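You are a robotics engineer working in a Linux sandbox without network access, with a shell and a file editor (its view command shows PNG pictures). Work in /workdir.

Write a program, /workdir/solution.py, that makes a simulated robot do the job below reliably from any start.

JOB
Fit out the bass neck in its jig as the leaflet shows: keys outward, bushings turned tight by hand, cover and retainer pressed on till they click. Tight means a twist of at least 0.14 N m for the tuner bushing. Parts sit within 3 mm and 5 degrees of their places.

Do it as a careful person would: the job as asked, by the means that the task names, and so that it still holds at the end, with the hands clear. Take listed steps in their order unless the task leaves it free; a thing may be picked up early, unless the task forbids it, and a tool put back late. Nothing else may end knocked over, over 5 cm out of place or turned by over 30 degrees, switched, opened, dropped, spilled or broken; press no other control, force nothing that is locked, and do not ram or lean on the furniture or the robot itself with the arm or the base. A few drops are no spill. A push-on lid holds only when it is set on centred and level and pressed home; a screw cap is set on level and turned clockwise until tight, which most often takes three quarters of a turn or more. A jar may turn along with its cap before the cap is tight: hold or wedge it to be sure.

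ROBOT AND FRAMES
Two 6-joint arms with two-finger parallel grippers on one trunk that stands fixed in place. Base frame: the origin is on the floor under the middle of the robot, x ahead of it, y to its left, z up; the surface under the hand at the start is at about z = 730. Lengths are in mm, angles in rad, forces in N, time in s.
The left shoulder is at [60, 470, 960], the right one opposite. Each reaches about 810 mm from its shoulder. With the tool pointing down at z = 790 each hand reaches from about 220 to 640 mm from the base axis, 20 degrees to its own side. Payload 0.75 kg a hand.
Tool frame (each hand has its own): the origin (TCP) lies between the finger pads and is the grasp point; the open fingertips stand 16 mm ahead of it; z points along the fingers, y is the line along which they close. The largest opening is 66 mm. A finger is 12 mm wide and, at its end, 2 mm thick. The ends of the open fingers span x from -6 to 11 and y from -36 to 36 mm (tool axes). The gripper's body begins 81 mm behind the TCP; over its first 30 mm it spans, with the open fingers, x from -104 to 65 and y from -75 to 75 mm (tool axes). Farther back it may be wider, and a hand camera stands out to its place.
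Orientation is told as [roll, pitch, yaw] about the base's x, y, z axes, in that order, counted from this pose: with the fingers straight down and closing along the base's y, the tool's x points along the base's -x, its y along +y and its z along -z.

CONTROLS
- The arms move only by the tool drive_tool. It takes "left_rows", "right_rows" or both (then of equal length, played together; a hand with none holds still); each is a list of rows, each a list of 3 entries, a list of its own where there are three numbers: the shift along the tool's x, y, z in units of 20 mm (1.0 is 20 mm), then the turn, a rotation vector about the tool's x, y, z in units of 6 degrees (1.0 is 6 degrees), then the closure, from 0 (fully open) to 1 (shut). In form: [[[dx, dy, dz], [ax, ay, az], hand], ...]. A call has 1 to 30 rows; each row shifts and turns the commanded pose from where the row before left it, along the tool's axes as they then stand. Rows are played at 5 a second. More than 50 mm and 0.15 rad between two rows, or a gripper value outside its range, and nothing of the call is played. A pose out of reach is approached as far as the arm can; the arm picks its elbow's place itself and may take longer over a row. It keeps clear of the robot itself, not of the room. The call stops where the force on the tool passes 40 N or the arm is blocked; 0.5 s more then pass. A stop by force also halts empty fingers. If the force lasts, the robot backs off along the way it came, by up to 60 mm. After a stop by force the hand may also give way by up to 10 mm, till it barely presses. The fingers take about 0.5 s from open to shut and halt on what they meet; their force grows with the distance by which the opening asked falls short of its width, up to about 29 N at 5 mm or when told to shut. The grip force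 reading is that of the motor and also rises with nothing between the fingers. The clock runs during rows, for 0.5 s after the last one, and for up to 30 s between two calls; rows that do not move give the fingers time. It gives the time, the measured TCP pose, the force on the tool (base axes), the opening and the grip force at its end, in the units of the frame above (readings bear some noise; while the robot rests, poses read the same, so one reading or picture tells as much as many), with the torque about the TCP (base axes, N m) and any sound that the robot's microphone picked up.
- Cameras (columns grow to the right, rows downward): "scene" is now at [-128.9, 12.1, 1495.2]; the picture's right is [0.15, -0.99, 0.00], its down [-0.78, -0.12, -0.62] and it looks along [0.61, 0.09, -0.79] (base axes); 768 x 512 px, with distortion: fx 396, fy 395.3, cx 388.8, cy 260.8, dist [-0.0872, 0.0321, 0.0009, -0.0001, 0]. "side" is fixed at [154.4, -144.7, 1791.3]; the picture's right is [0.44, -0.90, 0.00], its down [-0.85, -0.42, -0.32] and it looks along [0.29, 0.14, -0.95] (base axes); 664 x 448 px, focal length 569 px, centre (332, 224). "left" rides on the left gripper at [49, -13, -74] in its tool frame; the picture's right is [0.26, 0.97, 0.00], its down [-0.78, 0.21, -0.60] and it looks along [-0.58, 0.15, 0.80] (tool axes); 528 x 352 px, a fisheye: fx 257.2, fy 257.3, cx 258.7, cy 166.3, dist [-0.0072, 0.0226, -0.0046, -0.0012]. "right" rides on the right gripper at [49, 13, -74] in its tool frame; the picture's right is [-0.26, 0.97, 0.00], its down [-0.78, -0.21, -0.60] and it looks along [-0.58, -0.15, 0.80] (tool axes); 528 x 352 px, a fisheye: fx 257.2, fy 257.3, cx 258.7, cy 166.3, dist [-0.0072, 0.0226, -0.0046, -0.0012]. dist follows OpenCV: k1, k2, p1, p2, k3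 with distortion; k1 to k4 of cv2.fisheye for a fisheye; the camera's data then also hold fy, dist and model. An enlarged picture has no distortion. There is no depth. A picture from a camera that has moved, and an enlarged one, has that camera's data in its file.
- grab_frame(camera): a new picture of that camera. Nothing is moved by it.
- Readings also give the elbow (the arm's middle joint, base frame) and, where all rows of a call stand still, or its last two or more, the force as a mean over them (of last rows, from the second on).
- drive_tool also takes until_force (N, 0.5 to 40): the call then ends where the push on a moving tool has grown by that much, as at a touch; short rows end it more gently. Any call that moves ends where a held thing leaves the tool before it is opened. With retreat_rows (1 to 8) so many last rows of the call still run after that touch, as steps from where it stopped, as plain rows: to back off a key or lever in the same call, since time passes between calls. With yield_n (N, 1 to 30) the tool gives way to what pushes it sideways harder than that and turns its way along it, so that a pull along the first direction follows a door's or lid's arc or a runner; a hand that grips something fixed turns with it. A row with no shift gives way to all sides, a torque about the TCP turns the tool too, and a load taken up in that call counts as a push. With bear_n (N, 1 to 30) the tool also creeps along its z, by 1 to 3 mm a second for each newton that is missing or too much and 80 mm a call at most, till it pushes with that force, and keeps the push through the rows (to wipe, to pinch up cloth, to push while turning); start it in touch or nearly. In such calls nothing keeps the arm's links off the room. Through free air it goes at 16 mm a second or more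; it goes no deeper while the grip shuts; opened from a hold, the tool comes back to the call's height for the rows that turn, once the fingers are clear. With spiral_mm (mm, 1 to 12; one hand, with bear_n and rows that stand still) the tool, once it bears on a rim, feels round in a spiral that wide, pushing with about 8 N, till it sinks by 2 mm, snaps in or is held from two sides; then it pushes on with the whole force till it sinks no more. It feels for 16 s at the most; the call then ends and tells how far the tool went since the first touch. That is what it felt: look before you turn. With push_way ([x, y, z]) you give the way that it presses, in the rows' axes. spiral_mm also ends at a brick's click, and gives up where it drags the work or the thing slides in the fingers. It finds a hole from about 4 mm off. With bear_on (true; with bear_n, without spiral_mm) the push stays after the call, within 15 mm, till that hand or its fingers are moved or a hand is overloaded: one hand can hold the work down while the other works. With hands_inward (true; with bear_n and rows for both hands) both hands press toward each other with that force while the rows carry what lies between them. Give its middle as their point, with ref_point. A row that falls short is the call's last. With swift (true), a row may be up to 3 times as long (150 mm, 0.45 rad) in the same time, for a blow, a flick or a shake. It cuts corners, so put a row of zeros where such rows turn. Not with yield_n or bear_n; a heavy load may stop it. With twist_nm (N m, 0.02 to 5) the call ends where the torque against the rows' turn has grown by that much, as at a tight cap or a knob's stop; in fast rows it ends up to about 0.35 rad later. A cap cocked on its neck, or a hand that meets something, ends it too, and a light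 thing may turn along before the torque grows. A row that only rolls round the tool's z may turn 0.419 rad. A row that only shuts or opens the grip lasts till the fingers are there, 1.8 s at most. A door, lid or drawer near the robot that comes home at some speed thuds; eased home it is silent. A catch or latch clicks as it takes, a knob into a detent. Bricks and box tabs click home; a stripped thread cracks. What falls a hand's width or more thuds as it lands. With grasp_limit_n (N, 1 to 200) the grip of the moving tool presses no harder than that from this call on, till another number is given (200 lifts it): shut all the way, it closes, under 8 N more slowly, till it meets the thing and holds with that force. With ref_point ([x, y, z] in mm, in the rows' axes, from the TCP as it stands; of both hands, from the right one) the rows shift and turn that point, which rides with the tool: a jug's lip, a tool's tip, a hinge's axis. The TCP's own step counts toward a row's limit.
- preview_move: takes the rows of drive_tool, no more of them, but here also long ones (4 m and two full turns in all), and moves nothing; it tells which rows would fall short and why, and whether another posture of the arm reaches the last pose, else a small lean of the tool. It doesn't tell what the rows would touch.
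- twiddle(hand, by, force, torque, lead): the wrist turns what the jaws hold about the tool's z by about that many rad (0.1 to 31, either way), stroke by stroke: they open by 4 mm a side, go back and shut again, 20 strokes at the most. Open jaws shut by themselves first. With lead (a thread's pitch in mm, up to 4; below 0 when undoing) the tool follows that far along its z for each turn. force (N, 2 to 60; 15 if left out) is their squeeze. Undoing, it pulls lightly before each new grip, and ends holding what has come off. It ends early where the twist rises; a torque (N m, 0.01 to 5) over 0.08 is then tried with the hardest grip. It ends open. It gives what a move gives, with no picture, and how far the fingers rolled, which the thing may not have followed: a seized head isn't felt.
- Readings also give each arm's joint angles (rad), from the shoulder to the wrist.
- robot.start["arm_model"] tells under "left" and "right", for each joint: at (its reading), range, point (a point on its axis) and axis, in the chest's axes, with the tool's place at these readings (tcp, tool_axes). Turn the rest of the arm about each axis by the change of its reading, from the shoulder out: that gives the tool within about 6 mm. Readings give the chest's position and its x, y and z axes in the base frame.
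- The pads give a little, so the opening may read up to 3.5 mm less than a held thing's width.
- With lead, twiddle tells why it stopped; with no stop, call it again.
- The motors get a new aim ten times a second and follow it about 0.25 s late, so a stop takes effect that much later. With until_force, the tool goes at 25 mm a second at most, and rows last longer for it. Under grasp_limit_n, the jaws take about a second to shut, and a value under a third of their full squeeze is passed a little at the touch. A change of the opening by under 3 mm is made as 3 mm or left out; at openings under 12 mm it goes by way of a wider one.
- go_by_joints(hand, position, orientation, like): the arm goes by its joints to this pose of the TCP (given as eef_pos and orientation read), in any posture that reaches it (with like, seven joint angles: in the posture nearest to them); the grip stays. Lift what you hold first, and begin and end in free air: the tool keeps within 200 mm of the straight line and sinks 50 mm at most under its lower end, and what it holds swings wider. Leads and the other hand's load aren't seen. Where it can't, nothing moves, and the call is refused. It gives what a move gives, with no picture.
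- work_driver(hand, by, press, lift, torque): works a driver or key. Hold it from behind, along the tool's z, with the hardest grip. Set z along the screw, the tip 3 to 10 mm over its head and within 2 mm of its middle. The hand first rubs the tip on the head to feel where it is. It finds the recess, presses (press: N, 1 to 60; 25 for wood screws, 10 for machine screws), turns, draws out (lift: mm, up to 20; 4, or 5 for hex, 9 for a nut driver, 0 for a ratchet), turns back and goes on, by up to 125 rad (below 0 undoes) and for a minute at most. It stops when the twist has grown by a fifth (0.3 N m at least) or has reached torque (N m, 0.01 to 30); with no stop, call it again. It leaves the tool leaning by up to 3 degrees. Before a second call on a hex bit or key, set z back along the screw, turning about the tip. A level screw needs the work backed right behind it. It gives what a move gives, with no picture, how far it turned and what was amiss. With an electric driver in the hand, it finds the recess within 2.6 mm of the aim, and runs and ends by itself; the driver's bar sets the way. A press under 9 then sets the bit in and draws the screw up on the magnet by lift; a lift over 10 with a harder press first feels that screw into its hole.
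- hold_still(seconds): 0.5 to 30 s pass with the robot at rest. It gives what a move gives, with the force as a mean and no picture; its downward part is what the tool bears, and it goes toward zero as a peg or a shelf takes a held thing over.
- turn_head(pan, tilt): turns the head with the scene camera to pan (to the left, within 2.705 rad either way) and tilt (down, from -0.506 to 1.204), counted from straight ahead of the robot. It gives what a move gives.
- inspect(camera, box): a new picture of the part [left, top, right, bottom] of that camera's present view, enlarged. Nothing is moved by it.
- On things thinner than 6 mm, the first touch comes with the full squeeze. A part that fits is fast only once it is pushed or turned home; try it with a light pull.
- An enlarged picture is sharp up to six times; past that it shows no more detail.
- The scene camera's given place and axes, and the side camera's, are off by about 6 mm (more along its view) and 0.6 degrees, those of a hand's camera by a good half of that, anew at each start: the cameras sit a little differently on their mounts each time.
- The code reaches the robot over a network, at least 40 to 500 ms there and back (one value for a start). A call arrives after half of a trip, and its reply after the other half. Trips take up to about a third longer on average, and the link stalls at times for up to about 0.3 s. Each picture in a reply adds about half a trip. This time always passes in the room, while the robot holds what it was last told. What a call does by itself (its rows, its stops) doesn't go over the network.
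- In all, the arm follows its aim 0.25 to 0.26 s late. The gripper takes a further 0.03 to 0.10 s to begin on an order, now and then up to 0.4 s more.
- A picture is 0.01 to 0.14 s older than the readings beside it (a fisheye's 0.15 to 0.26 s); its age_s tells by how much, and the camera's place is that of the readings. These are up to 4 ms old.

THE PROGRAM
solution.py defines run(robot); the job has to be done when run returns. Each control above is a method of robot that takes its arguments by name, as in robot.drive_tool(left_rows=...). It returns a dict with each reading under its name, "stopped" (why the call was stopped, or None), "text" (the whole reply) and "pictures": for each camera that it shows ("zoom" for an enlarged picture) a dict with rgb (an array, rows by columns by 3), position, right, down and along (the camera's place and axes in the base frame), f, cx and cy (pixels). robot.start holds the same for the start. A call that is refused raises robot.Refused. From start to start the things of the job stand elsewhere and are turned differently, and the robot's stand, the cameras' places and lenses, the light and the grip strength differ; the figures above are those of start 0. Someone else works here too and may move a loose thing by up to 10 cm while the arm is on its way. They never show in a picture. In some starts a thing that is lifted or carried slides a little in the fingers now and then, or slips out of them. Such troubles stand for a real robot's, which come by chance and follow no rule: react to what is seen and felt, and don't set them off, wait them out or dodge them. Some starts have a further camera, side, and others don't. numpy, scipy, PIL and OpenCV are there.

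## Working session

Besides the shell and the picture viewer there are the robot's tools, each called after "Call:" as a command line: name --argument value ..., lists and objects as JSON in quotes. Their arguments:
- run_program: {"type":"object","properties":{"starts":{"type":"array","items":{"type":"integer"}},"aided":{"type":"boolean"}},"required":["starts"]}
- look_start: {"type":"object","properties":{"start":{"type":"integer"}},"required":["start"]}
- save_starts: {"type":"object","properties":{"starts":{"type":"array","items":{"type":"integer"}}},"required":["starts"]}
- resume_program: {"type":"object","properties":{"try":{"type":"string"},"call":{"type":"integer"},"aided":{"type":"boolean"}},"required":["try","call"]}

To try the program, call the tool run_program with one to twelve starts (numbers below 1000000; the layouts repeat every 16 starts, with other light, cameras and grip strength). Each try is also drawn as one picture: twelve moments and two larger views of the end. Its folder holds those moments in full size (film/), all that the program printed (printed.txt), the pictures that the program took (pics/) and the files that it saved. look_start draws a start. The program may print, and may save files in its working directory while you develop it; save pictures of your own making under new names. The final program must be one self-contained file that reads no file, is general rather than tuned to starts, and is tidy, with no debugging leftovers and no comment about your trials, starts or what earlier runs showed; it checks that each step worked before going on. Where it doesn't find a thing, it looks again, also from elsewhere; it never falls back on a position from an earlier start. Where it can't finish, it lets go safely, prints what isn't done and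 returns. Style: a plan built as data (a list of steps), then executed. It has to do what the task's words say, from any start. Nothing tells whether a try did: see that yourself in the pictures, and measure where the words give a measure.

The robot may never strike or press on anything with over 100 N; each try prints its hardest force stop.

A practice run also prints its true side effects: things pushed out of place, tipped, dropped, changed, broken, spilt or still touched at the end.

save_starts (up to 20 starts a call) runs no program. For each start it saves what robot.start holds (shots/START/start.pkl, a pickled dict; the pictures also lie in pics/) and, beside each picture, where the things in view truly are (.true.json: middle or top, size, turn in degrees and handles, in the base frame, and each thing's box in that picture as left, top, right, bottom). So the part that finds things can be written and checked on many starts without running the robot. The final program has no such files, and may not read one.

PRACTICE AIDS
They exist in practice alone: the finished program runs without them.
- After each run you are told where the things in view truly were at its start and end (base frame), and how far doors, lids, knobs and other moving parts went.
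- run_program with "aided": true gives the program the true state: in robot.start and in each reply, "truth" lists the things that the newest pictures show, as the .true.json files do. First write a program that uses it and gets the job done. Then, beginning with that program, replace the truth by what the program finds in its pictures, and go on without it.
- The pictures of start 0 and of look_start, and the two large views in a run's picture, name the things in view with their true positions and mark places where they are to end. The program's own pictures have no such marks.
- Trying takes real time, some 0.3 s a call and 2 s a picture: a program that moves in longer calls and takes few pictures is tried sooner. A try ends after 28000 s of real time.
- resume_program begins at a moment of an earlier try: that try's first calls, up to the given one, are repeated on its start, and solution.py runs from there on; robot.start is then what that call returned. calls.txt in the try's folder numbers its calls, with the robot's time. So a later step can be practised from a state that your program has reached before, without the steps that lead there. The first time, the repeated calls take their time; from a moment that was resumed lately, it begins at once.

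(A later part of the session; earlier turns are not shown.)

```bash
cd /workdir; cat src/e_parts.py src/g_arm.py; cat dev/harness.py
```

```text
# --------------------------------------------------------------------- parts
# The kit's frame has its origin on the mat under the middle of the neck as it is delivered,
# y along the neck toward its heel and x toward the jig.

TABLE_Z = -10.0
MAT = (-64.0, 457.0, -488.0, 348.0)
JIG_X, POCKET_Z, PLATE_Z, NECK_Z = 145.85, 12.0, 16.3, 27.0
HEAD_Z, SLOT_Z, BOARD_Z, NECK_BALANCE = 15.2, 21.7, 27.0, 22.0
FACE_Z = NECK_Z + HEAD_Z
HOLES = [(23.0, -200.3), (23.0, -252.3), (23.0, -304.3), (-23.0, -238.3), (-23.0, -290.3)]
NUT_Y, COVER_Y, RETAINER_XY = -123.0, -162.2, (-13.0, -200.3)
POST_TOP, WASHER_Z, TUBE_Z, HEX_Z, TAB_Z, PIN_Z = 51.5, 2.0, 10.5, 16.8, 6.5, 8.7
WASHER_PEGS = [(72.0, 6.0 + 56 * k) for k in range(5)]
BUSHING_PEGS = [(64.0, -392.2), (108.0, -448.2), (152.0, -392.2), (196.0, -448.2), (240.0, -392.2)]
NUT_TRAY, COVER_FRAME, RETAINER_BLOCK = (-8.0, -392.2), (-16.0, -448.2), (42.0, -448.2)
LEAFLET = np.vstack([ring(rectangle(266, 455, -436, -6), 0), ring(rectangle(418, 455, -436, -6), 268)])
UNSEEN = (0, 0, 0)


def around(centre, half_x, half_y, radius=0.0):
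    return rectangle(centre[0] - half_x, centre[0] + half_x, centre[1] - half_y, centre[1] + half_y, radius)


def hexagon(across):
    a = np.arange(6) * np.pi / 3
    return across / np.sqrt(3) * np.c_[np.cos(a), np.sin(a)]


def kit_shape():
    """The mat with its holders, the jig and the leaflet."""
    shape = Shape(2.5)
    shape.prism(rectangle(-120, 700, -1000, 900), TABLE_Z - 40, TABLE_Z, UNSEEN)
    shape.prism(rectangle(*MAT), TABLE_Z, 0, (0, 0, 0.3))
    shape.prism(rectangle(JIG_X - 37.6, JIG_X + 37.6, -188, 325, 6), 0, POCKET_Z, (0, 0, 0.4))
    shape.prism(rectangle(JIG_X - 45.9, JIG_X + 45.9, -330.2, -178.3, 6), 0, PLATE_Z, (0, 0, 1), 1)
    for x, y in HOLES:
        shape.mark(around((JIG_X + x, y - np.sign(x) * 2.5), 13.35, 15.85), PLATE_Z, bright=-1)
    shape.prism(rectangle(JIG_X - 32, JIG_X + 32, 270.3, 314.9), POCKET_Z, NECK_Z, (0.5, 0.5, 1))
    wall = np.array([[31.2, POCKET_Z], [38.1, POCKET_Z], [38.1, 40.4], [34.5, 40.4], [31.2, 36.4]])
    for s, ends in ((1, (312.2, 273.2)), (-1, (273.2, 312.2))):
        shape.loft(*[np.c_[JIG_X + s * wall[:, 0], np.full(5, y), wall[:, 1]] for y in ends])
    shape.prism(around(NUT_TRAY, 28.4, 8.95, 2), 0, 4.4, (0, 0, 1), 1)
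    shape.prism(around(COVER_FRAME, 7, 13.5, 1), 0, 9.3, UNSEEN)
    shape.prism(around(RETAINER_BLOCK, 6.95, 6.95, 2), 0, 9.3, (0, 0, 1), 1)
    for x, y in BUSHING_PEGS:
        shape.prism(circle(4.1, x, y, 12), 0, 7.9, (0, 0.5, 1), 1)
    for x, y in WASHER_PEGS:
        shape.prism(circle(7.2, x, y, 12), 0, 8, UNSEEN).prism(circle(5.05, x, y, 12), 8, 11.2, (0, 0, 1), 1)
    return shape.loft(*np.split(LEAFLET, 2), UNSEEN).done()


def neck_half_width(y):
    return 22.4 + 8.0 * (y + 119.9) / 449.2


def neck_shape():
    shape = Shape(2.5)
    tip = rounded([[-41.7, -310.5], [41.7, -331], [41.7, -179], [-41.7, -205.3]], 6)[:10]
    outline = np.vstack([tip, [[41.7, -179], [22.6, -145.3], [-22.6, -145.3], [-41.7, -205.3]]])
    shape.prism(outline, 0, HEAD_Z, (0, 0, 1))
    for x, y in HOLES:
        shape.mark(circle(7.33, x, y), HEAD_Z, bright=-1)
    shape.mark(circle(2.3, *RETAINER_XY, 12), HEAD_Z, bright=-1).mark(around((0, COVER_Y), 3.8, 9.35), HEAD_Z, bright=-1)
    shape.loft(ring(rectangle(-22.6, 22.6, -145.3, -126.1), HEAD_Z), ring(rectangle(-22.5, 22.5, -129, -126.1), 25), UNSEEN)
    shape.prism(rectangle(-22.5, 22.5, -145.3, -119.9), 0, HEAD_Z, UNSEEN)
    shape.prism(rectangle(-22.5, 22.5, -126.1, -119.9), HEAD_Z, SLOT_Z, UNSEEN)
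    shape.prism(np.array([[-22.3, -119.9], [22.3, -119.9], [30.3, 329.3], [-30.3, 329.3]]), 0, BOARD_Z, (0, 0, 0.4))
    for y in -120.1 + 635.4 * (1 - 2 ** (-np.arange(1, 22) / 12)):
        w = neck_half_width(y) - 1.5
        for s in (1, -1):
            shape.line((-w, y + 1.05 * s, BOARD_Z + 0.7), (w, y + 1.05 * s, BOARD_Z + 0.7), Z, Z, weight=0.4, bright=-s)
    return shape.done()


def tuner_shape():
    """Its origin is under the post; the key points along x."""
    def shaft(radius, x0, x1):
        return [np.c_[np.full(12, x), circle(radius, -11.4, 9, 12)] for x in (x0, x1)]

    key = np.array([[31.8, -6.6], [47, -15.1], [55.5, -12.1], [55.5, 12.1], [47, 15.1], [31.8, 6.6]]) - (0, 11.4)
    shape = Shape(1.5)
    shape.prism(circle(12.9, n=32), 0, 15, (0.3, 0.3, 1)).prism(rectangle(-12.8, 12.8, -17.9, -5.2, 2.5), 0, 15, (0.3, 0.3, 1))
    shape.prism(circle(6.8), 15, 18.7, (0.3, 0, 0.5)).prism(circle(4.6), 18.7, 40, (0, 1, 0))
    shape.prism(circle(3.6), 40, 47, UNSEEN).prism(circle(4.7), 47, 50.5, (0, 1, 0.5))
    shape.loft(ring(circle(4.7), 50.5), ring(circle(3.6), POST_TOP), (0, 0, 1))
    shape.loft(*shaft(4.2, 12, 16.7), (0, 0.5, 0.3)).loft(*shaft(2.5, 16.7, 33), (0, 0.5, 0))
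    return shape.prism(rounded(key, 3), 6.5, 11.4, (0.2, 0, 1)).done()


def washer_shape():
    shape = Shape(1.0).prism(circle(10.75, n=32), 0, 1.5, (0.3, 0, 0.5))
    shape.loft(ring(circle(10.75, n=32), 1.5), ring(circle(10.25, n=32), WASHER_Z), (0, 0, 1))
    return shape.mark(circle(6.3), WASHER_Z).done()


def bushing_shape():
    shape = Shape(1.0).prism(circle(5.9), 0, TUBE_Z, (0.5, 0.5, 0)).prism(hexagon(18.9), TUBE_Z, HEX_Z, (0.5, 0.3, 1))
    shape.prism(circle(9.3), HEX_Z, 17.4, (0, 0, 1))
    return shape.mark(circle(5.0), 17.4).mark(circle(5.0), 0, face=-Z).done()


def nut_shape():
    shape = Shape(1.0).prism(around((0, 0), 22.5, 2.5), 0, 9, (0.5, 0.5, 1))
    for x, side in itertools.product(np.arange(-2, 3) * 9.0, (1, -1)):
        shape.line((x + 0.7 * side, -2.5, 9), (x + 0.7 * side, 2.5, 9), Z, Z)
    return shape.done()


def cover_shape():
    """Its wide end points along y."""
    def outline(less):
        narrow, wide, half = 5.85 - less, 10.8 - less, 15.4 - less
        return rounded([[-narrow, -half], [narrow, -half], [wide, half], [-wide, half]], 2.5 - less)

    shape = Shape(1.0).prism(around((0, 0), 2.8, 8.4), 0, TAB_Z, (0.5, 0.5, 0))
    shape.prism(outline(0), TAB_Z, 9.7, (1, 0, 0.3))
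    return shape.loft(ring(outline(0), 9.7), ring(outline(0.6), 10.3), (0, 0, 0.7)).done()


def retainer_shape():
    shape = Shape(1.0).loft(ring(circle(1.2, n=12), 0.2), ring(circle(2.0, n=12), 1.0), (0.5, 0.5, 0))
    shape.prism(circle(2.0, n=12), 1.0, PIN_Z, (0, 1, 0)).prism(circle(4.6, n=16), PIN_Z, 11.4, (0.4, 0.5, 0))
    shape.prism(circle(8.0), 11.4, 17.2, (1, 1, 0.5))
    return shape.loft(ring(circle(8.0), 17.2), ring(circle(7.0), 18.4), (0, 0, 0.6)).done()


def finger_shape(side):
    """One finger in the tool's frame, with the hand shut."""
    def section(x0, x1, y0, y1, z):
        return ring(rectangle(x0, x1, *sorted((side * y0, side * y1))), z)

    shape = Shape(1.5).loft(section(-21.7, 19.3, 5.5, 27, -40), section(-1.5, 8.9, 0, 0.7, 16), (0, 1, 1))
    return shape.loft(section(-29, 27, 7, 30, -81), section(-29, 27, 5.5, 27, -40), UNSEEN).done()


def palm_shape():
    """The gripper's body and its camera in the tool's frame, with some room round them."""
    shape = Shape(12).prism(rectangle(-108, 69, -79, 79), -200, -77)
    return shape.prism(rectangle(30, 72, -36, 36), -77, -63).done()


SHAPES = {"kit": kit_shape(), "neck": neck_shape(), "tuner": tuner_shape(), "washer": washer_shape(),
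          "bushing": bushing_shape(), "nut": nut_shape(), "cover": cover_shape(), "retainer": retainer_shape(),
          "finger": finger_shape(1), "thumb": finger_shape(-1), "palm": palm_shape()}
# ---------------------------------------------------------------------- arms

STIFFNESS = np.array([205.0, 205.0, 205.0, 150.0, 150.0, 150.0]) * 1000
OPENING, REACH = 66.0, 597.0
LOCAL_DOUBT = spread(0.25, 0.25, 0.08, 0.08)


class Trouble(Exception):
    """A step did not go as planned; lost is a part that is not where it was thought to be."""

    def __init__(self, message, lost=None):
        super().__init__(message)
        self.lost = lost


def droop(hand, q):
    """How far the aim has to lead each joint to hold it, and how much more to move it."""
    T, axes, origins = chain(hand, q)
    weight = np.zeros(6)
    for mass, centre, n in ((0.8, origins[1:3].mean(0), 2), (0.9, origins[2:4].mean(0), 3),
                            (0.9, apply(T, (-8, 0, -115)), 6)):
        weight[:n] += (np.cross(centre - origins[:n], (0, 0, -9.81e-3 * mass)) * axes[:n]).sum(1)
    sag = np.array([0, -3, 0, 0, 0, 0]) - np.array([0, 2.65, 1.5, 6, 6, 0]) * weight
    friction = np.array([2.2, 10 + 1.2 * abs(weight[1]), 4.5, 2.5, 2.5, 2.5])
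    return sag / 1000, friction / 1000


class Arm:
    """One arm. Poses are true ones in the kit's frame; aim is the robot's commanded pose."""

    def __init__(self, robot, hand, belief):
        self.robot, self.hand, self.belief = robot, hand, belief
        self.aim = tool_reading(robot.start, hand)
        self.q = joints_for(hand, self.aim)[0]
        self.trim = np.zeros(6)
        self.load = np.zeros(6)
        self.closure = self.phase = 0.0
        self.held, self.clicks = None, 0
        self.parked = self.synced = False
        self.start_over(np.eye(4))
        self.read(robot.start)

    def read(self, reply):
        before, self.reply = self.q, reply
        self.q = joints_for(self.hand, tool_reading(reply, self.hand))[0]
        self.width = reply[self.hand + "_gripper_width"]
        self.force = np.array(reply.get(self.hand + "_mean force", reply[self.hand + "_ft_force"]))
        self.moment = np.array(reply[self.hand + "_moment"])
        for sound in re.findall(r"snap|click|pop", "".join(re.findall("heard.*", reply.get("text", "")))):
            self.clicks += -1 if sound == "pop" else 1
        kept = np.exp(-length(self.q - before) / 0.8)
        self.trim *= kept
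        self.belief.values[self.hand, "local"] *= kept
        self.belief.fade((self.hand, "local"), kept, (1 - kept ** 2) * LOCAL_DOUBT)

    def start_over(self, base):
        """Take a rough pose of the robot's base; it and the arm's errors are yet to be learnt."""
        hand, A = self.hand, carry(apply(base, shoulder(self.hand)), base[:3, 3])
        self.belief.set((hand, "base"), base, A @ spread(9, 8, 0.15, 0.7) @ A.T)
        self.belief.set((hand, "joints"), np.zeros(6), np.diag([0.018, 0.008, 0.008, 0.055, 0.05, 0.05]) ** 2)
        self.belief.set((hand, "mount"), mount(hand), spread(3.5, 3.5, 0.45, 0.45))
        self.belief.set((hand, "local"), np.zeros(6), LOCAL_DOUBT)
        self.oriented = False

    @property
    def base(self):
        return self.belief[self.hand, "base"]

    def heading(self, point):
        out = point - apply(self.base, shoulder(self.hand))
        return np.arctan2(out[1], out[0])

    def place_of(self, q):
        T = self.base @ chain(self.hand, q + self.belief[self.hand, "joints"])[0]
        return nudged(T, self.belief[self.hand, "local"])

    @property
    def tool(self):
        return self.place_of(self.q)

    def joints(self, T):
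        """The joint readings at which the tool is truly at T."""
        q, stretch = joints_for(self.hand, inv(self.base) @ nudged(T, -self.belief[self.hand, "local"]))
        if stretch > REACH + 8:
            raise Trouble("a place is out of reach")
        return q - self.belief[self.hand, "joints"]

    def strain(self, T):
        """How awkward these tool poses are for the arm: 0 for easy, inf for out of reach."""
        T = inv(self.base) @ T
        q, stretch = joints_for(self.hand, T)
        q, room = q - self.belief[self.hand, "joints"], elbow_room(self.hand, T)
        slack = np.minimum(q - JOINT_LOW, JOINT_HIGH - q).min(-1)
        cost = (np.maximum(0, 0.25 / (1 - (stretch / 606) ** 2) - 0.55) + (np.maximum(0, 0.35 - slack) / 0.35) ** 2
                + (np.maximum(0, 45 - room) / 25) ** 2 + 0.05 * q[..., 3] ** 2 + 0.03 * q[..., 5] ** 2)
        return np.where((stretch < REACH - 2) & (slack > 0) & (room > 15), cost, np.inf)

    def slopes(self, point):
        """How the tool's twist about a point depends on the entries of the belief."""
        base, hand = self.base, self.hand
        by_joints = jacobian(hand, self.q + self.belief[hand, "joints"], apply(inv(base), point))
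        return {(hand, "base"): carry(base[:3, 3], point), (hand, "joints"): both(base[:3, :3]) @ by_joints,
                (hand, "local"): carry(self.tool[:3, 3], point)}

    def lead(self, q, way, wrench=0.0):
        """The aim that takes the joints to q from the given sides, exerting a wrench at the tool."""
        sag, friction = droop(self.hand, q)
        J = both(self.base[:3, :3]) @ jacobian(self.hand, q, chain(self.hand, q)[0][:3, 3])
        return chain(self.hand, q + sag + way * friction + self.trim + J.T @ (self.load + wrench) / STIFFNESS)[0]

    def rows_to(self, aims):
        rows = []
        for aim in aims:
            step = inv(self.aim) @ aim
            shift, turn = step[:3, 3], rotvec(step[:3, :3])
            n = int(max(length(shift) / 49, length(turn) / 0.148)) + 1
            rows += [[(rot(-turn * k / n) @ shift / n / 20).tolist(), (turn / n / (6 * DEG)).tolist(), self.closure]
                     for k in range(n)]
            self.aim = aim
        return rows

    def play(self, aims, **options):
        """Play the rows through these aims; True if a stop that was asked for ended them."""
        rows = self.rows_to(aims)
        for k in range(0, len(rows), 30):
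            self.read(self.robot.drive_tool(**{self.hand + "_rows": rows[k:k + 30]}, **options))
            why = self.reply["stopped"] or next((key for key in self.reply if "out of reach" in key), None)
            if why:
                self.aim, self.synced = tool_reading(self.reply, self.hand), False
                if "asked" not in why:
                    raise Trouble(why)
                self.aim = shifted(chain(self.hand, self.q + droop(self.hand, self.q)[0])[0], -3 * Z)
                return True
        return False

    def follow(self, path, wrench=0.0, width=None, **options):
        """Go through these joint angles, one a row, and ease the joints.
        With a width, the fingers are set to it first, and the wrench ends with the path."""
        ways = np.clip(np.diff([self.q, *path], axis=0) / 0.001, -1, 1)
        aims = [self.lead(q, way, wrench) for q, way in zip(path, ways)]
        if width is not None:
            self.closure, wrench = float(np.clip(1 - width / OPENING, 0, 1)), 0.0
            aims.insert(0, self.aim)
        return self.play(aims + [aims[-1], self.lead(path[-1], 0.0, wrench)], **options)

    def line(self, T, step, start=None):
        """The joint angles along a straight move, with so many millimetres to a row."""
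        start = self.tool if start is None else start
        twist = gap(start, T)
        n = int(max(length(twist[:3]) / step, length(twist[3:]) / min(0.12, step / 150))) + 1
        return [self.joints(nudged(start, k / n * twist)) for k in range(1, n + 1)]

    def raised(self, T, height, pull=0.0):
        """The joint angles for T lifted by a height and drawn in by a pull, or more where the arm is too short."""
        T = shifted(T, height * Z)
        out = apply(T, -HAND * Z) - apply(self.base, shoulder(self.hand))
        pull = max(pull, (length(out) - REACH + 10) * (height > 0))
        q = self.joints(shifted(T, -unit(out) * pull))
        return np.clip(q, JOINT_LOW, JOINT_HIGH) if height > 0 or pull else q

    def paced(self, corners, step):
        """Joint angles, one a row, along a way through these, with a gentle start and end."""
        dense = np.vstack([np.linspace(a, b, 8, endpoint=False) for a, b in zip(corners, corners[1:])] + [corners[-1]])
        poses = [chain(self.hand, q)[0] for q in dense]
        rows = np.cumsum([0] + [max(length(twist[:3]) / step, length(twist[3:]) / min(0.135, step / 200)) + 1e-6
                                for twist in map(gap, poses, poses[1:])])
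        counts = np.arange(1, int(rows[-1]) + 4)
        marks = np.cumsum(np.minimum(2.6, np.minimum(counts, counts[::-1])))
        return np.array([np.interp(marks / marks[-1] * rows[-1], rows, angles) for angles in dense.T]).T

    def move(self, T, step=15.0, **options):
        """Go straight to T, aiming a little past it in height because the joints stop short."""
        past = np.clip((T[2, 3] - self.tool[2, 3]) / 8, -1.0, 1.0)
        self.follow(self.line(shifted(T, past * Z), step), **options)

    def settle(self, T, tolerance=0.7, tries=5, point=(0, 0, 0)):
        """Get a point of the tool to its place at T, by short runs from above that unstick the joints."""
        q = self.joints(T)
        inward = unit((apply(self.base, shoulder(self.hand)) - T[:3, 3]) * (1, 1, 0))
        back = self.joints(shifted(T, 5 * inward + 4 * np.cross(Z, inward) + 8 * Z))
        for n in range(tries + 1):
            miss = apply(T, point) - apply(self.tool, point)
            if n == tries or (length(miss * (1, 1, 0.5)) < tolerance and length(gap(self.tool, T)[3:]) < 0.02):
                return length(miss[:2])
            self.follow([back + (q - back) * share for share in (0, 0.35, 0.7, 1)])
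            self.trim += np.clip(q - self.q, -0.01, 0.01) / (n + 1.7)

    def stir(self, T, radius, wrench):
        """Spiral out from T and back in the level plane while exerting a wrench."""
        self.phase += 2.4
        shares = (0.4, 0.6, 0.8, 1, 1, 1, 0.8, 0.6, 0.4, 0.2, 0)
        self.follow([self.joints(shifted(T, radius * share * rz(self.phase + 1.3 * k) @ X))
                     for k, share in enumerate(shares)], wrench)

    def wiggle(self, T, radius, wrench):
        """Go to and fro across T in the level plane, on ever new lines, while exerting a wrench."""
        self.phase += 0.7
        tips = [radius * rz(self.phase + 2.75 * k) @ X for k in range(7)] + [np.zeros(3)]
        self.follow([self.joints(shifted(T, tip)) for tip in np.repeat(tips, 2, 0)], wrench)

    def grip(self, width, force=200):
        """Open or close the fingers where the arm stands."""
        self.closure = float(np.clip(1 - width / OPENING, 0, 1))
        self.play([self.aim] * (3 if width else 5), grasp_limit_n=force)

    def jump(self, T):
        """Go by the joints to T, which also makes the commanded pose known exactly."""
        aim = self.lead(self.joints(T), 0.0)
        angles = Rotation.from_matrix(aim[:3, :3] @ DOWN).as_euler("xyz")
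        self.read(self.robot.go_by_joints(hand=self.hand, position=aim[:3, 3].tolist(), orientation=angles.tolist()))
        self.aim, self.synced = aim, True
# ------------------------------------------------------------ dev harness
import pickle, os, sys, time, types
np.set_printoptions(precision=2,suppress=True,linewidth=200)
class Proxy:
    def __init__(s,robot): s.robot=robot; s.start=robot.start; s.Refused=robot.Refused; s.calls=0; s.truth=robot.start.get('truth'); s.t=robot.start['t']
    def __getattr__(s,name):
        f=getattr(s.robot,name)
        def call(**k):
            r=f(**k); s.calls+=1; s.last=r; s.truth=r.get('truth') or s.truth; s.t=r.get('t',s.t)
            if name in('inspect','grab_frame'): p=next(iter(r['pictures'].values())); s.picture={**p,'rgb':cv2.imencode('.png',np.asarray(p['rgb']))[1]}
            for line in r['text'].split('\n'):
                if any(w in line.lower() for w in ('sound','click','thud','crack','heard')): print('   [%d] %s'%(s.calls,line[:200]))
            return r
        return call
class _P(pickle.Pickler):
    def persistent_id(s,o):
        if isinstance(o,Proxy): return ('robot',)
        if isinstance(o,Shape):
            for k,v in SHAPES.items():
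                if v is o: return ('shape',k)
        if isinstance(o,(type,types.FunctionType)) and globals().get(o.__name__) is o and o.__module__==Shape.__module__: return ('g',o.__name__)
class _U(pickle.Unpickler):
    def persistent_load(s,p): return s.robot if p[0]=='robot' else SHAPES[p[1]] if p[0]=='shape' else globals()[p[1]]
def checkpoint(cell,name,**extra):
    rb=cell.robot
    with open(f'state_{name}.pkl','wb') as f: _P(f).dump((cell,extra,rb.calls,rb.start,rb.truth))
    print(f'-- checkpoint {name} call {rb.calls} t {rb.t}')
def restore(robot,path):
    with open(path,'rb') as f:
        u=_U(f); u.robot=robot; cell,extra,robot.calls,robot.start,robot.truth=u.load()
    for a in cell.arms.values():
        if a.trim.ndim==2: a.trim=np.zeros(6); a.synced=True
        a.phase=getattr(a,'phase',0.); a.clicks=getattr(a,'clicks',0); a.oriented=getattr(a,'oriented',True)
    if not hasattr(cell,'leads'):
        cell.leads=[]; cell.kit_place=None; cell.neck=cell.things[[t.kind for t in cell.things].index('neck')]
        for t in cell.things: t.sure=True
    cell.threaded=getattr(cell,'threaded',None); cell.clicks_due=getattr(cell,'clicks_due',{}); cell.white=getattr(cell,'white',np.full(3,205.,np.float32))
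    return cell,extra
def drive(robot,steps=None,state=None,attempts=5,first=0):
    import traceback
    rb=Proxy(robot); f=restore(rb,'/workdir/runs/'+state)[0] if state else Fitter(rb); done=[]; worked={0,1} if state else set(); tries=collections.Counter()
    try:
        while True:
            todo=[k for k in (steps or range(len(PLAN))) if (len(f.parts(PLAN[k].kind,True))<PLAN[k].count if PLAN[k].kind else k not in worked)]
            if not todo: break
            k=todo[0]
            if tries[k]==attempts: print(f'!! gave up at step {k} call {rb.calls}'); break
            tries[k]+=1
            print(f'#### step {k} {PLAN[k][0]} call {rb.calls} t {rb.t}')
            if attempt(f,PLAN[k]): worked.add(k); checkpoint(f,str(k)); done.append(f'{k}:{rb.calls}')
        f.park_both()
    except Exception: print('!! '+traceback.format_exc()[-700:])
    print('== done',*done[-3:],'t',rb.t,'cpu %.0f'%time.process_time()); return f
_recover=Fitter.recover
def _rec(s,lost):
    print(f'!!   at call {s.robot.calls}'); _recover(s,lost); checkpoint(s,f'r{s.robot.calls}')
Fitter.recover=_rec
def dots(view,items,txt=None):
    im=view.rgb[...,::-1].copy()
    for shape,T,others in items:
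        t=Trace(view,shape,T,others,most=1200)
        if not len(t.uv): continue
        for u,q in zip(t.uv,t.support()):
            cv2.circle(im,(int(u[0]*16),int(u[1]*16)),10,(255,255,0) if q>.4 else (0,0,255),-1,cv2.LINE_AA,4)
    if txt: cv2.putText(im,txt,(5,15),0,.5,(0,255,255))
    return im
def shot(cell,view,txt=''):
    items=[(t.shape,t.T,[(o.shape,o.T) for o in cell.things if o is not t]) for t in cell.things]
    cv2.imwrite(f'ov_{cell.robot.calls:04d}.jpg',dots(view,items,f'{cell.robot.calls} {txt}'),[1,88])
def six(g): return '['+' '.join('%.2f'%v for v in g[:3])+' | '+' '.join('%.1f'%(v/DEG) for v in g[3:])+']'
def truth_list(rb,n):
    out=[]
    for t in (rb.truth['things'] if isinstance(rb.truth,dict) else rb.truth):
        c=np.array(t['centre'])-(n[0],n[1],740); z=t['foot_top_z'][0]-740; y=t['yaw']*DEG; k=t['name'].split()[-1]
        if k=='tuner': y+=np.pi/2; c=c-rz(y)@(21.3,-6.8,0)
        if k in('nut','neck'): y+=np.pi/2
        out.append((k,at(c[0],c[1],z,y),t))
    return out
def truth_setup(cell):
    rb=cell.robot; things=rb.truth['things'] if isinstance(rb.truth,dict) else rb.truth
    cell.n=n=[t['centre'] for t in things if 'neck' in t['name']][0][:2]
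    for a in cell.arms.values(): a.stand(inv(at(n[0],n[1],740)))
    for k,T,t in truth_list(rb,n):
        if t['tilt']<3: cell.things.append(Thing(k,cell.belief,T,spread(1,.1,.1,.3 if k=='neck' else 3)))
def traced(cls,name,show):
    f=getattr(cls,name)
    def g(s,*a,**k):
        pre=show(s,None,True,*a,**k); r=f(s,*a,**k); show(s,(r,pre),False,*a,**k); return r
    setattr(cls,name,g)
_line=[]
def _measure(s,r,before,view,thing,*a,**k):
    if before: return thing.T.copy()
    f,T0=r
    if f.span>120 or thing.kind not in('kit','neck'): _line.append(f'{thing.kind}:{f.score:.2f}/{f.span:.0f}'+('' if f.found else '!')+(' d'+six(gap(T0,thing.T)) if thing.kind!='kit' and length(gap(T0,thing.T)*[1,1,1,30,30,30])>.8 else ''))
    s._view=view
    if k.get('shape'): s._in=1; _look(s,None,False,view.arm); _line.clear()
def _look(s,r,before,arm,*a,**k):
    if before: _line.clear(); s._in=getattr(s,'_in',0)+1; return
    s._in-=1
    if not s._in:
        print(f'  [{s.robot.calls}] look {arm.hand[0]}',*_line); shot(s,s._view); v=s._view; del s._view
        pickle.dump(dict(T=v.T,blind=np.packbits(v.blind),pic=s.robot.picture,things=[(t.kind,t.T,t.sure,t.fitted) for t in s.things]),open(f'view_{s.robot.calls:04d}.pkl','wb'))
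def _examine(s,r,before,kind,foot):
    if before: return time.process_time(),s.robot.calls,list(s.things)
    new=[t for t in s.things if t not in r[1][2]]
    print(f'[{s.robot.calls}] examine {kind}',foot.round(),'->',[(t.kind,t.T[:3,3].round(1),'up',t.T[2,:3].round(2),round(yaw_of(t.T)/DEG)) for t in new],_line[-1:],f'calls {s.robot.calls-r[1][1]} cpu {time.process_time()-r[1][0]:.1f}')
    if hasattr(s,'_view'): shot(s,s._view,'examined'); del s._view
def _survey(s,r,before):
    if before: return time.process_time()
    print(f'[{s.robot.calls}] t={s.robot.t} survey cpu {time.process_time()-r[1]:.0f} neck',six(gap(np.eye(4),s.neck.T)))
    for k in LOOSE: print('    ',k,*[f'{l.worth:.0f}{"*" if l.thing else ""}@({l.foot[0]:.0f},{l.foot[1]:.0f},{l.foot[2]:.0f})' +(f't{np.degrees(np.arccos(np.clip(l.T[2,2],-1,1))):.0f}' if l.T[2,2]<.99 else '') for l in s.leads if l.kind==k])
def _settle(s,r,before,T,*a,**k):
    if before: return s.robot.calls
    print(f'  [{s.robot.calls}] settle {s.robot.calls-r[1]}x',gap(T,s.tool)[:3])
def _move(s,r,before,T,*a,**k):
    if not before: print(f'  [{s.robot.calls}] move',gap(T,s.tool)[:3],'F',s.force)
_jl=[]
def _follow(s,r,before,path,wrench=0.,*a,**k):
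    if before: return s.q.copy(),s.trim.copy()
    if not _jl: _jl.append(open('joints.pkl','wb'))
    pickle.dump(dict(call=s.robot.calls,t=s.robot.t,hand=s.hand,q0=r[1][0],trim=r[1][1],path=np.array(path),wrench=wrench,load=s.load.copy(),q=s.q.copy(),aim=joints_for(s.hand,s.aim)[0],F=s.force,M=s.moment,w=s.width,held=s.held and s.held.kind,by=sys._getframe(2).f_code.co_name,stop=r[0]),_jl[0]); _jl[0].flush()
    if not before and (np.any(wrench) or a or 'width' in k or sys._getframe(2).f_code.co_name=='pick'): print(f'  [{s.robot.calls}] push',gap(s.place_of(path[-1]),s.tool)[:3],'F',s.force,'w',s.width,'Mz %.2f'%(-s.moment@tool_reading(s.reply,s.hand)[:3,2]),'STOP' if r[0] else '')
def _grip(s,r,before,w,*a,**k):
    if not before: print(f'  [{s.robot.calls}] grip {w:.0f} ->',s.width,s.reply[s.hand+'_finger_force'])
def _plan(s,r,before,*a,**k):
    if before: return time.process_time()
    if r[0] is None: print('plan: none'); return
    c=r[0]; U=s.part.T@c.grip; V=c.goal@c.grip; tl=lambda U:round(angle_between(U[:3,2],-Z)/DEG*np.sign(-U[2,0]))
    print(f'[{s.cell.robot.calls}] t={s.cell.robot.t} plan {s.part.kind} {c.arm.hand} final={c.final} from',s.part.T[:3,3].round(),'to',c.goal[:3,3].round(),f'tilt {tl(U)} {tl(V)} st {[round(float(joints_for(c.arm.hand,inv(c.arm.base)@W)[1])) for W in (U,V)]} w={c.pinch.width} d={c.pinch.depth} poor={c.poor} cpu {time.process_time()-r[1]:.1f}')
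def _span(s,r,before,*a):
    if not before: s.cell._spanner=s; print(f'  spanner {s.arm.hand} tilt {s.tilt/DEG:.0f} from {s.start/DEG:.0f} to {s.end/DEG:.0f} stretch',[round(float(joints_for(s.arm.hand,inv(s.arm.base)@s.tool(y))[1])) for y in (s.start,(s.start+s.end)/2,s.end)])
def _shove(s,r,before,part):
    if not before: print(f'[{s.robot.calls}] shove',r[0])
for _c,_n,_f in ((Hands,'shove',_shove),(Spanner,'__init__',_span),(Cell,'measure',_measure),(Cell,'look',_look),(Cell,'bearings',_look),(Scout,'examine',_examine),(Scout,'survey',_survey),(Arm,'settle',_settle),(Arm,'move',_move),(Arm,'follow',_follow),(Arm,'grip',_grip),(Planner,'plan',_plan)): traced(_c,_n,_f)
PLAN[0]=PLAN[0]._replace(action=Fitter.survey)
import builtins
_log=[]
def print(*a,**k):
    if not _log: _log.append(open('log.txt','w',buffering=1))
    builtins.print(*a,**k,file=_log[0])
    if str(a[0]).startswith(('==','!!','Could not','Not done','The neck')): builtins.print(*a,**k)
```

```bash
cd /workdir; dev/lg 051_start6 62 100 | cut -c1-260 | head -40; echo ======; dev/lg 051_start15 62 100 | cut -c1-260 | head -40; cat /tmp/w2.py; cat /tmp/w.py; cat dev/e24.py
```

```text
[62] look r kit:0.92/1922
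[62] t=121.0 survey cpu 49 neck [-0.04 -0.01 0.00 | 0.0 0.0 -0.0]
tuner 221*@(345,152,-0) 208*@(245,109,0) 199*@(245,233,0) 194*@(245,47,-0) 170*@(317,314,-0)
washer 151*@(72,62,8) 146*@(72,6,8) 139*@(72,118,8) 125*@(72,174,8) 116*@(72,230,8)
bushing 177*@(219,-355,-0) 172*@(64,-392,-0) 150*@(152,-392,-0) 123*@(113,-486,-0) 119*@(175,-496,-10)
nut 148*@(238,-289,-0)
cover 120*@(-57,-425,-1)
retainer 68*@(35,-428,-0)
#### cover call 62 t 121.0
[64] look r kit:0.98/585 neck:0.86/170
[66] look r kit:0.95/495 neck:0.90/569
[66] examine cover [-57. -425. -1.] -> [] ['cover:0.39/390!'] calls 4 cpu 5.8
[94] t=142.1 survey cpu 40 neck [-0.06 -0.02 0.00 | 0.0 0.0 -0.0]
tuner 219*@(345,152,-0) 209*@(245,109,0) 195*@(245,47,-0) 195*@(245,233,0) 170*@(317,314,-0)
washer 150*@(72,62,8) 146*@(72,6,8) 141*@(72,118,8) 125*@(72,174,8) 119*@(72,230,8)
bushing 180*@(64,-392,-0) 178*@(219,-355,-0) 153*@(152,-392,-0) 121*@(114,-487,-1) 118*@(175,-496,-10)
nut 142*@(238,-289,-0)
cover 117*@(-57,-425,-0)
retainer 68*@(35,-428,-0)
[96] look r kit:0.98/583 neck:0.87/182
[98] look r kit:0.95/509 neck:0.90/581
[98] examine cover [-57. -425. -0.] -> [('cover', ([-58. , -422.4, -0.8]), 'up', ([0.28, -0.04, 0.96]), 130)] ['cover:0.46/394 d[-0.27 -0.12 0.18 | -0.4 0.5 1.9]'] calls 
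[98] t=190.2 plan cover right final=True from [-58. -422. -1.] to [146. -162. 36.] tilt -42 -25 st [323, 563] w=30.8 d=2.7 poor=False cpu 0.0
[100] look r kit:0.95/239 cover:0.72/395 d[0.42 -0.60 0.75 | -1.4 -2.5 -3.2]
======
[62] look r kit:0.94/1605
[62] t=117.7 survey cpu 49 neck [0.03 0.10 0.00 | 0.0 0.0 -0.0]
tuner 249*@(286,46,-0) 224*@(287,119,0) 187*@(335,268,-0) 173*@(245,233,0) 173*@(241,309,0)
washer 164*@(72,6,8) 151*@(72,62,8) 138*@(72,118,8) 136*@(72,174,8) 126*@(72,230,8)
bushing 193*@(83,-366,-0) 191*@(113,-428,-0) 152*@(152,-392,-0) 146*@(215,-397,-0) 112*@(167,-486,0)
nut 203*@(-50,-397,2)
cover 104*@(-53,-501,-11)t27 19@(-80,482,-10)
retainer 50*@(27,-483,-2)
#### cover call 62 t 117.7
[64] look r kit:0.94/327
[66] look r kit:0.94/269
[66] examine cover [-53. -501. -11.] -> [('cover', ([-51.7, -498.6, -5.6]), 'up', ([-0.32, -0.07, 0.94]), -148)] ['cover:0.52/328 d[0.23 1.11 0.06 | 1.8 -1.0 3.0]'] calls
[66] t=126.7 plan cover right final=True from [-52. -499. -6.] to [146. -162. 36.] tilt -17 -35 st [305, 567] w=30.8 d=2.7 poor=False cpu 0.0
[68] look r cover:0.82/517 d[-0.09 0.07 -0.11 | 1.9 0.8 -1.1]
[70] settle 2x [-0.07 0.4 -0.46]
[71] look r cover:0.83/589
[72] push [-1.05 -0.32 -1.15] F [-0.3 0.9 -1.2] w 51.0 Mz 0.05
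[73] move [0.99 0.77 1.39] F [2.7 1.5 -0.8]
[74] look r cover:0.83/568
[75] settle 1x [-0.43 -0.49 0.28]
[76] push [0.53 0.48 -0.25] F [1.3 0.4 -0.4] w 51.0 Mz -0.03
[77] grip 0 -> 29.6 32.5
[78] move [0.81 0.18 1.62] F [0.7 -0.2 -0.8]
[79] look r cover:0.71/334 d[-1.12 0.41 0.07 | -2.8 4.6 0.7]
[81] look r kit:0.94/1135 cover:0.83/463 d[-1.20 0.06 0.24 | -0.1 5.9 -0.2]
== final grip cover call 81 in hand off [1.19 0.88 0.15 | -0.2 -0.4 -0.0]
== done 81 162.6
exec(open('/workdir/dev/lib.py').read())
ims=[]
for run,cs,foot in (('051_start6',(64,66),(-57,-425,-1)),('051_start15',(64,66),(-53,-501,-11)),('051_start13',(64,66),(-4,-504,-10))):
    vs=[saved(run,c) for c in cs]; known=[(SHAPES[k],T) for k,T,sure,f in vs[0].things if sure or k not in LOOSE]
    for v in vs: explain(v,known)
    seen=sorted([o for v in vs for o in sightings(v,np.array(foot,float),(25,25),['cover'],known,2)],key=lambda o:-o.worth)[:12]
    for o in seen:
        a=(o.T[:3,3].round(1),o.T[2,:3].round(2),round(o.score,2),o.level); o.take(narrowed(vs,o.shape,o.T,o.cov,known))
        if o in seen[:5]: print(run,*a,'->',o.T[:3,3].round(1),o.T[2,:3].round(2),round(o.score,2),round(o.worth))
    o=max(seen,key=lambda o:o.worth); print('best',o.T[:3,3].round(1),o.T[2,:3].round(2),round(o.score,2))
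    for v in vs:
        u=v.project(apply(o.T,o.shape.middle)).astype(int); x0,y0=np.clip(u-80,0,528-160); ims.append(overlay(v,[(o.shape,o.T)],box=(x0,y0,x0+160,y0+160),k=2.5,gamma=.6))
cv2.imwrite('/tmp/a.png',np.hstack([np.vstack(ims[k:k+2]) for k in (0,2,4)]))
exec(open('/workdir/dev/lib.py').read())
import scipy.linalg as sl
def weakest(view,shape,T,others):
    t=Trace(view,shape,T,others)
    if t.span.sum()<60: return None
    s=t.support(); N=t.normals.T@(t.normals*t.span[:,None]); M=t.normals.T@(t.normals*(t.span*s)[:,None])
    col=np.median(view.sample(view.project(apply(T,shape.middle+.5*(shape.corners-shape.middle)))),0)
    return s@t.span/t.span.sum(), sl.eigh(M,N+1e-6*np.eye(2))[0][0], col
res=collections.defaultdict(list)
for run in sorted(glob.glob('/workdir/runs/05[01]_*')+glob.glob('/workdir/runs/045_start1')):
    r=os.path.basename(run); L=open(run+'/log.txt').read()
    for m in re.finditer(r"\[(\d+)\] examine \w+ \[.*?\] -> \[\('(\w+)', array\(\[(.*?)\]\), 'up', array\(\[(.*?)\]\), (-?\d+)",L):
        c,k=int(m[1]),m[2]; p=np.array(eval(m[3])); 
        later=sorted(int(f[-8:-4]) for f in glob.glob(run+'/view_*.pkl') if int(f[-8:-4])>c)
        if not later or not os.path.exists(run+f'/view_{c:04d}.pkl'): continue
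        Ts=[t[1] for t in saved(r,later[0]).things if t[0]==k and length(t[1][:3,3]-p)<4]
        if not Ts: continue
        v=saved(r,c); oth=[(SHAPES[t[0]],t[1]) for t in v.things if t[0] in('kit','neck')]
        T=match(v,SHAPES[k],Ts[0],spread(.7,.7,1,1),oth).T; w=weakest(v,SHAPES[k],T,oth)
        if w: res[k].append((round(w[1],2),round(w[0],2),r[4:],c,p.round().astype(int).tolist(),w[2].round().astype(int).tolist()))
for k,l in res.items():
    l.sort(); print(k,len(l))
    seen=set()
    for x in l[:{'nut':40,'cover':6}.get(k,3)]:
        key=(x[2],x[4][0]//10,x[4][1]//10)
        if key not in seen: print('   ',*x)
        seen.add(key)
def run(robot):
    import traceback
    rb=Proxy(robot); f=Fitter(rb); attempt(f,PLAN[0]); checkpoint(f,'0')
    goals={'bushing':[at(*P[:2,3],FACE_Z+WASHER_Z-TUBE_Z,t) for P in POCKETS for t in TURNS[:4]],
           'cover':[NECK_HOME@at(0,COVER_Y,HEAD_Z-TAB_Z)],'retainer':[NECK_HOME@at(*RETAINER_XY,HEAD_Z-PIN_Z)]}
    n=f.kit_place[:2,3]; kinds=['cover']
    if length(n-(344,195))<20 and any(l.kind=='bushing' and l.foot[1]<-510 and abs(l.foot[0]-70)<15 for l in f.leads):
        kinds=['bushing','cover']
        for l in f.leads:
            if l.kind=='bushing' and l.foot[1]<-510: l.worth*=10
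    if length(n-(294,145))<20: kinds=['retainer']
    def one(f,kind):
        arm,part,goal=f.bring(kind,goals[kind])
        f.travel(arm,f.holding_at(arm,goal,25)); f.check_hold(arm)
        print('== final grip',kind,'call',rb.calls,'in hand off',six(gap(inv(arm.job.grip),f.belief[part])))
        if kind!=kinds[-1]: f.let_go(arm)
    for kind in kinds:
        for k in range(4):
            print(f'#### {kind} call {rb.calls} t {rb.t}')
            try:
                if attempt(f,Step(kind,lambda f:one(f,kind))): break
            except Exception: print('!! '+traceback.format_exc()[-600:]); break
        checkpoint(f,f'{kind}{rb.calls}')
    print('== done',rb.calls,rb.t)
```

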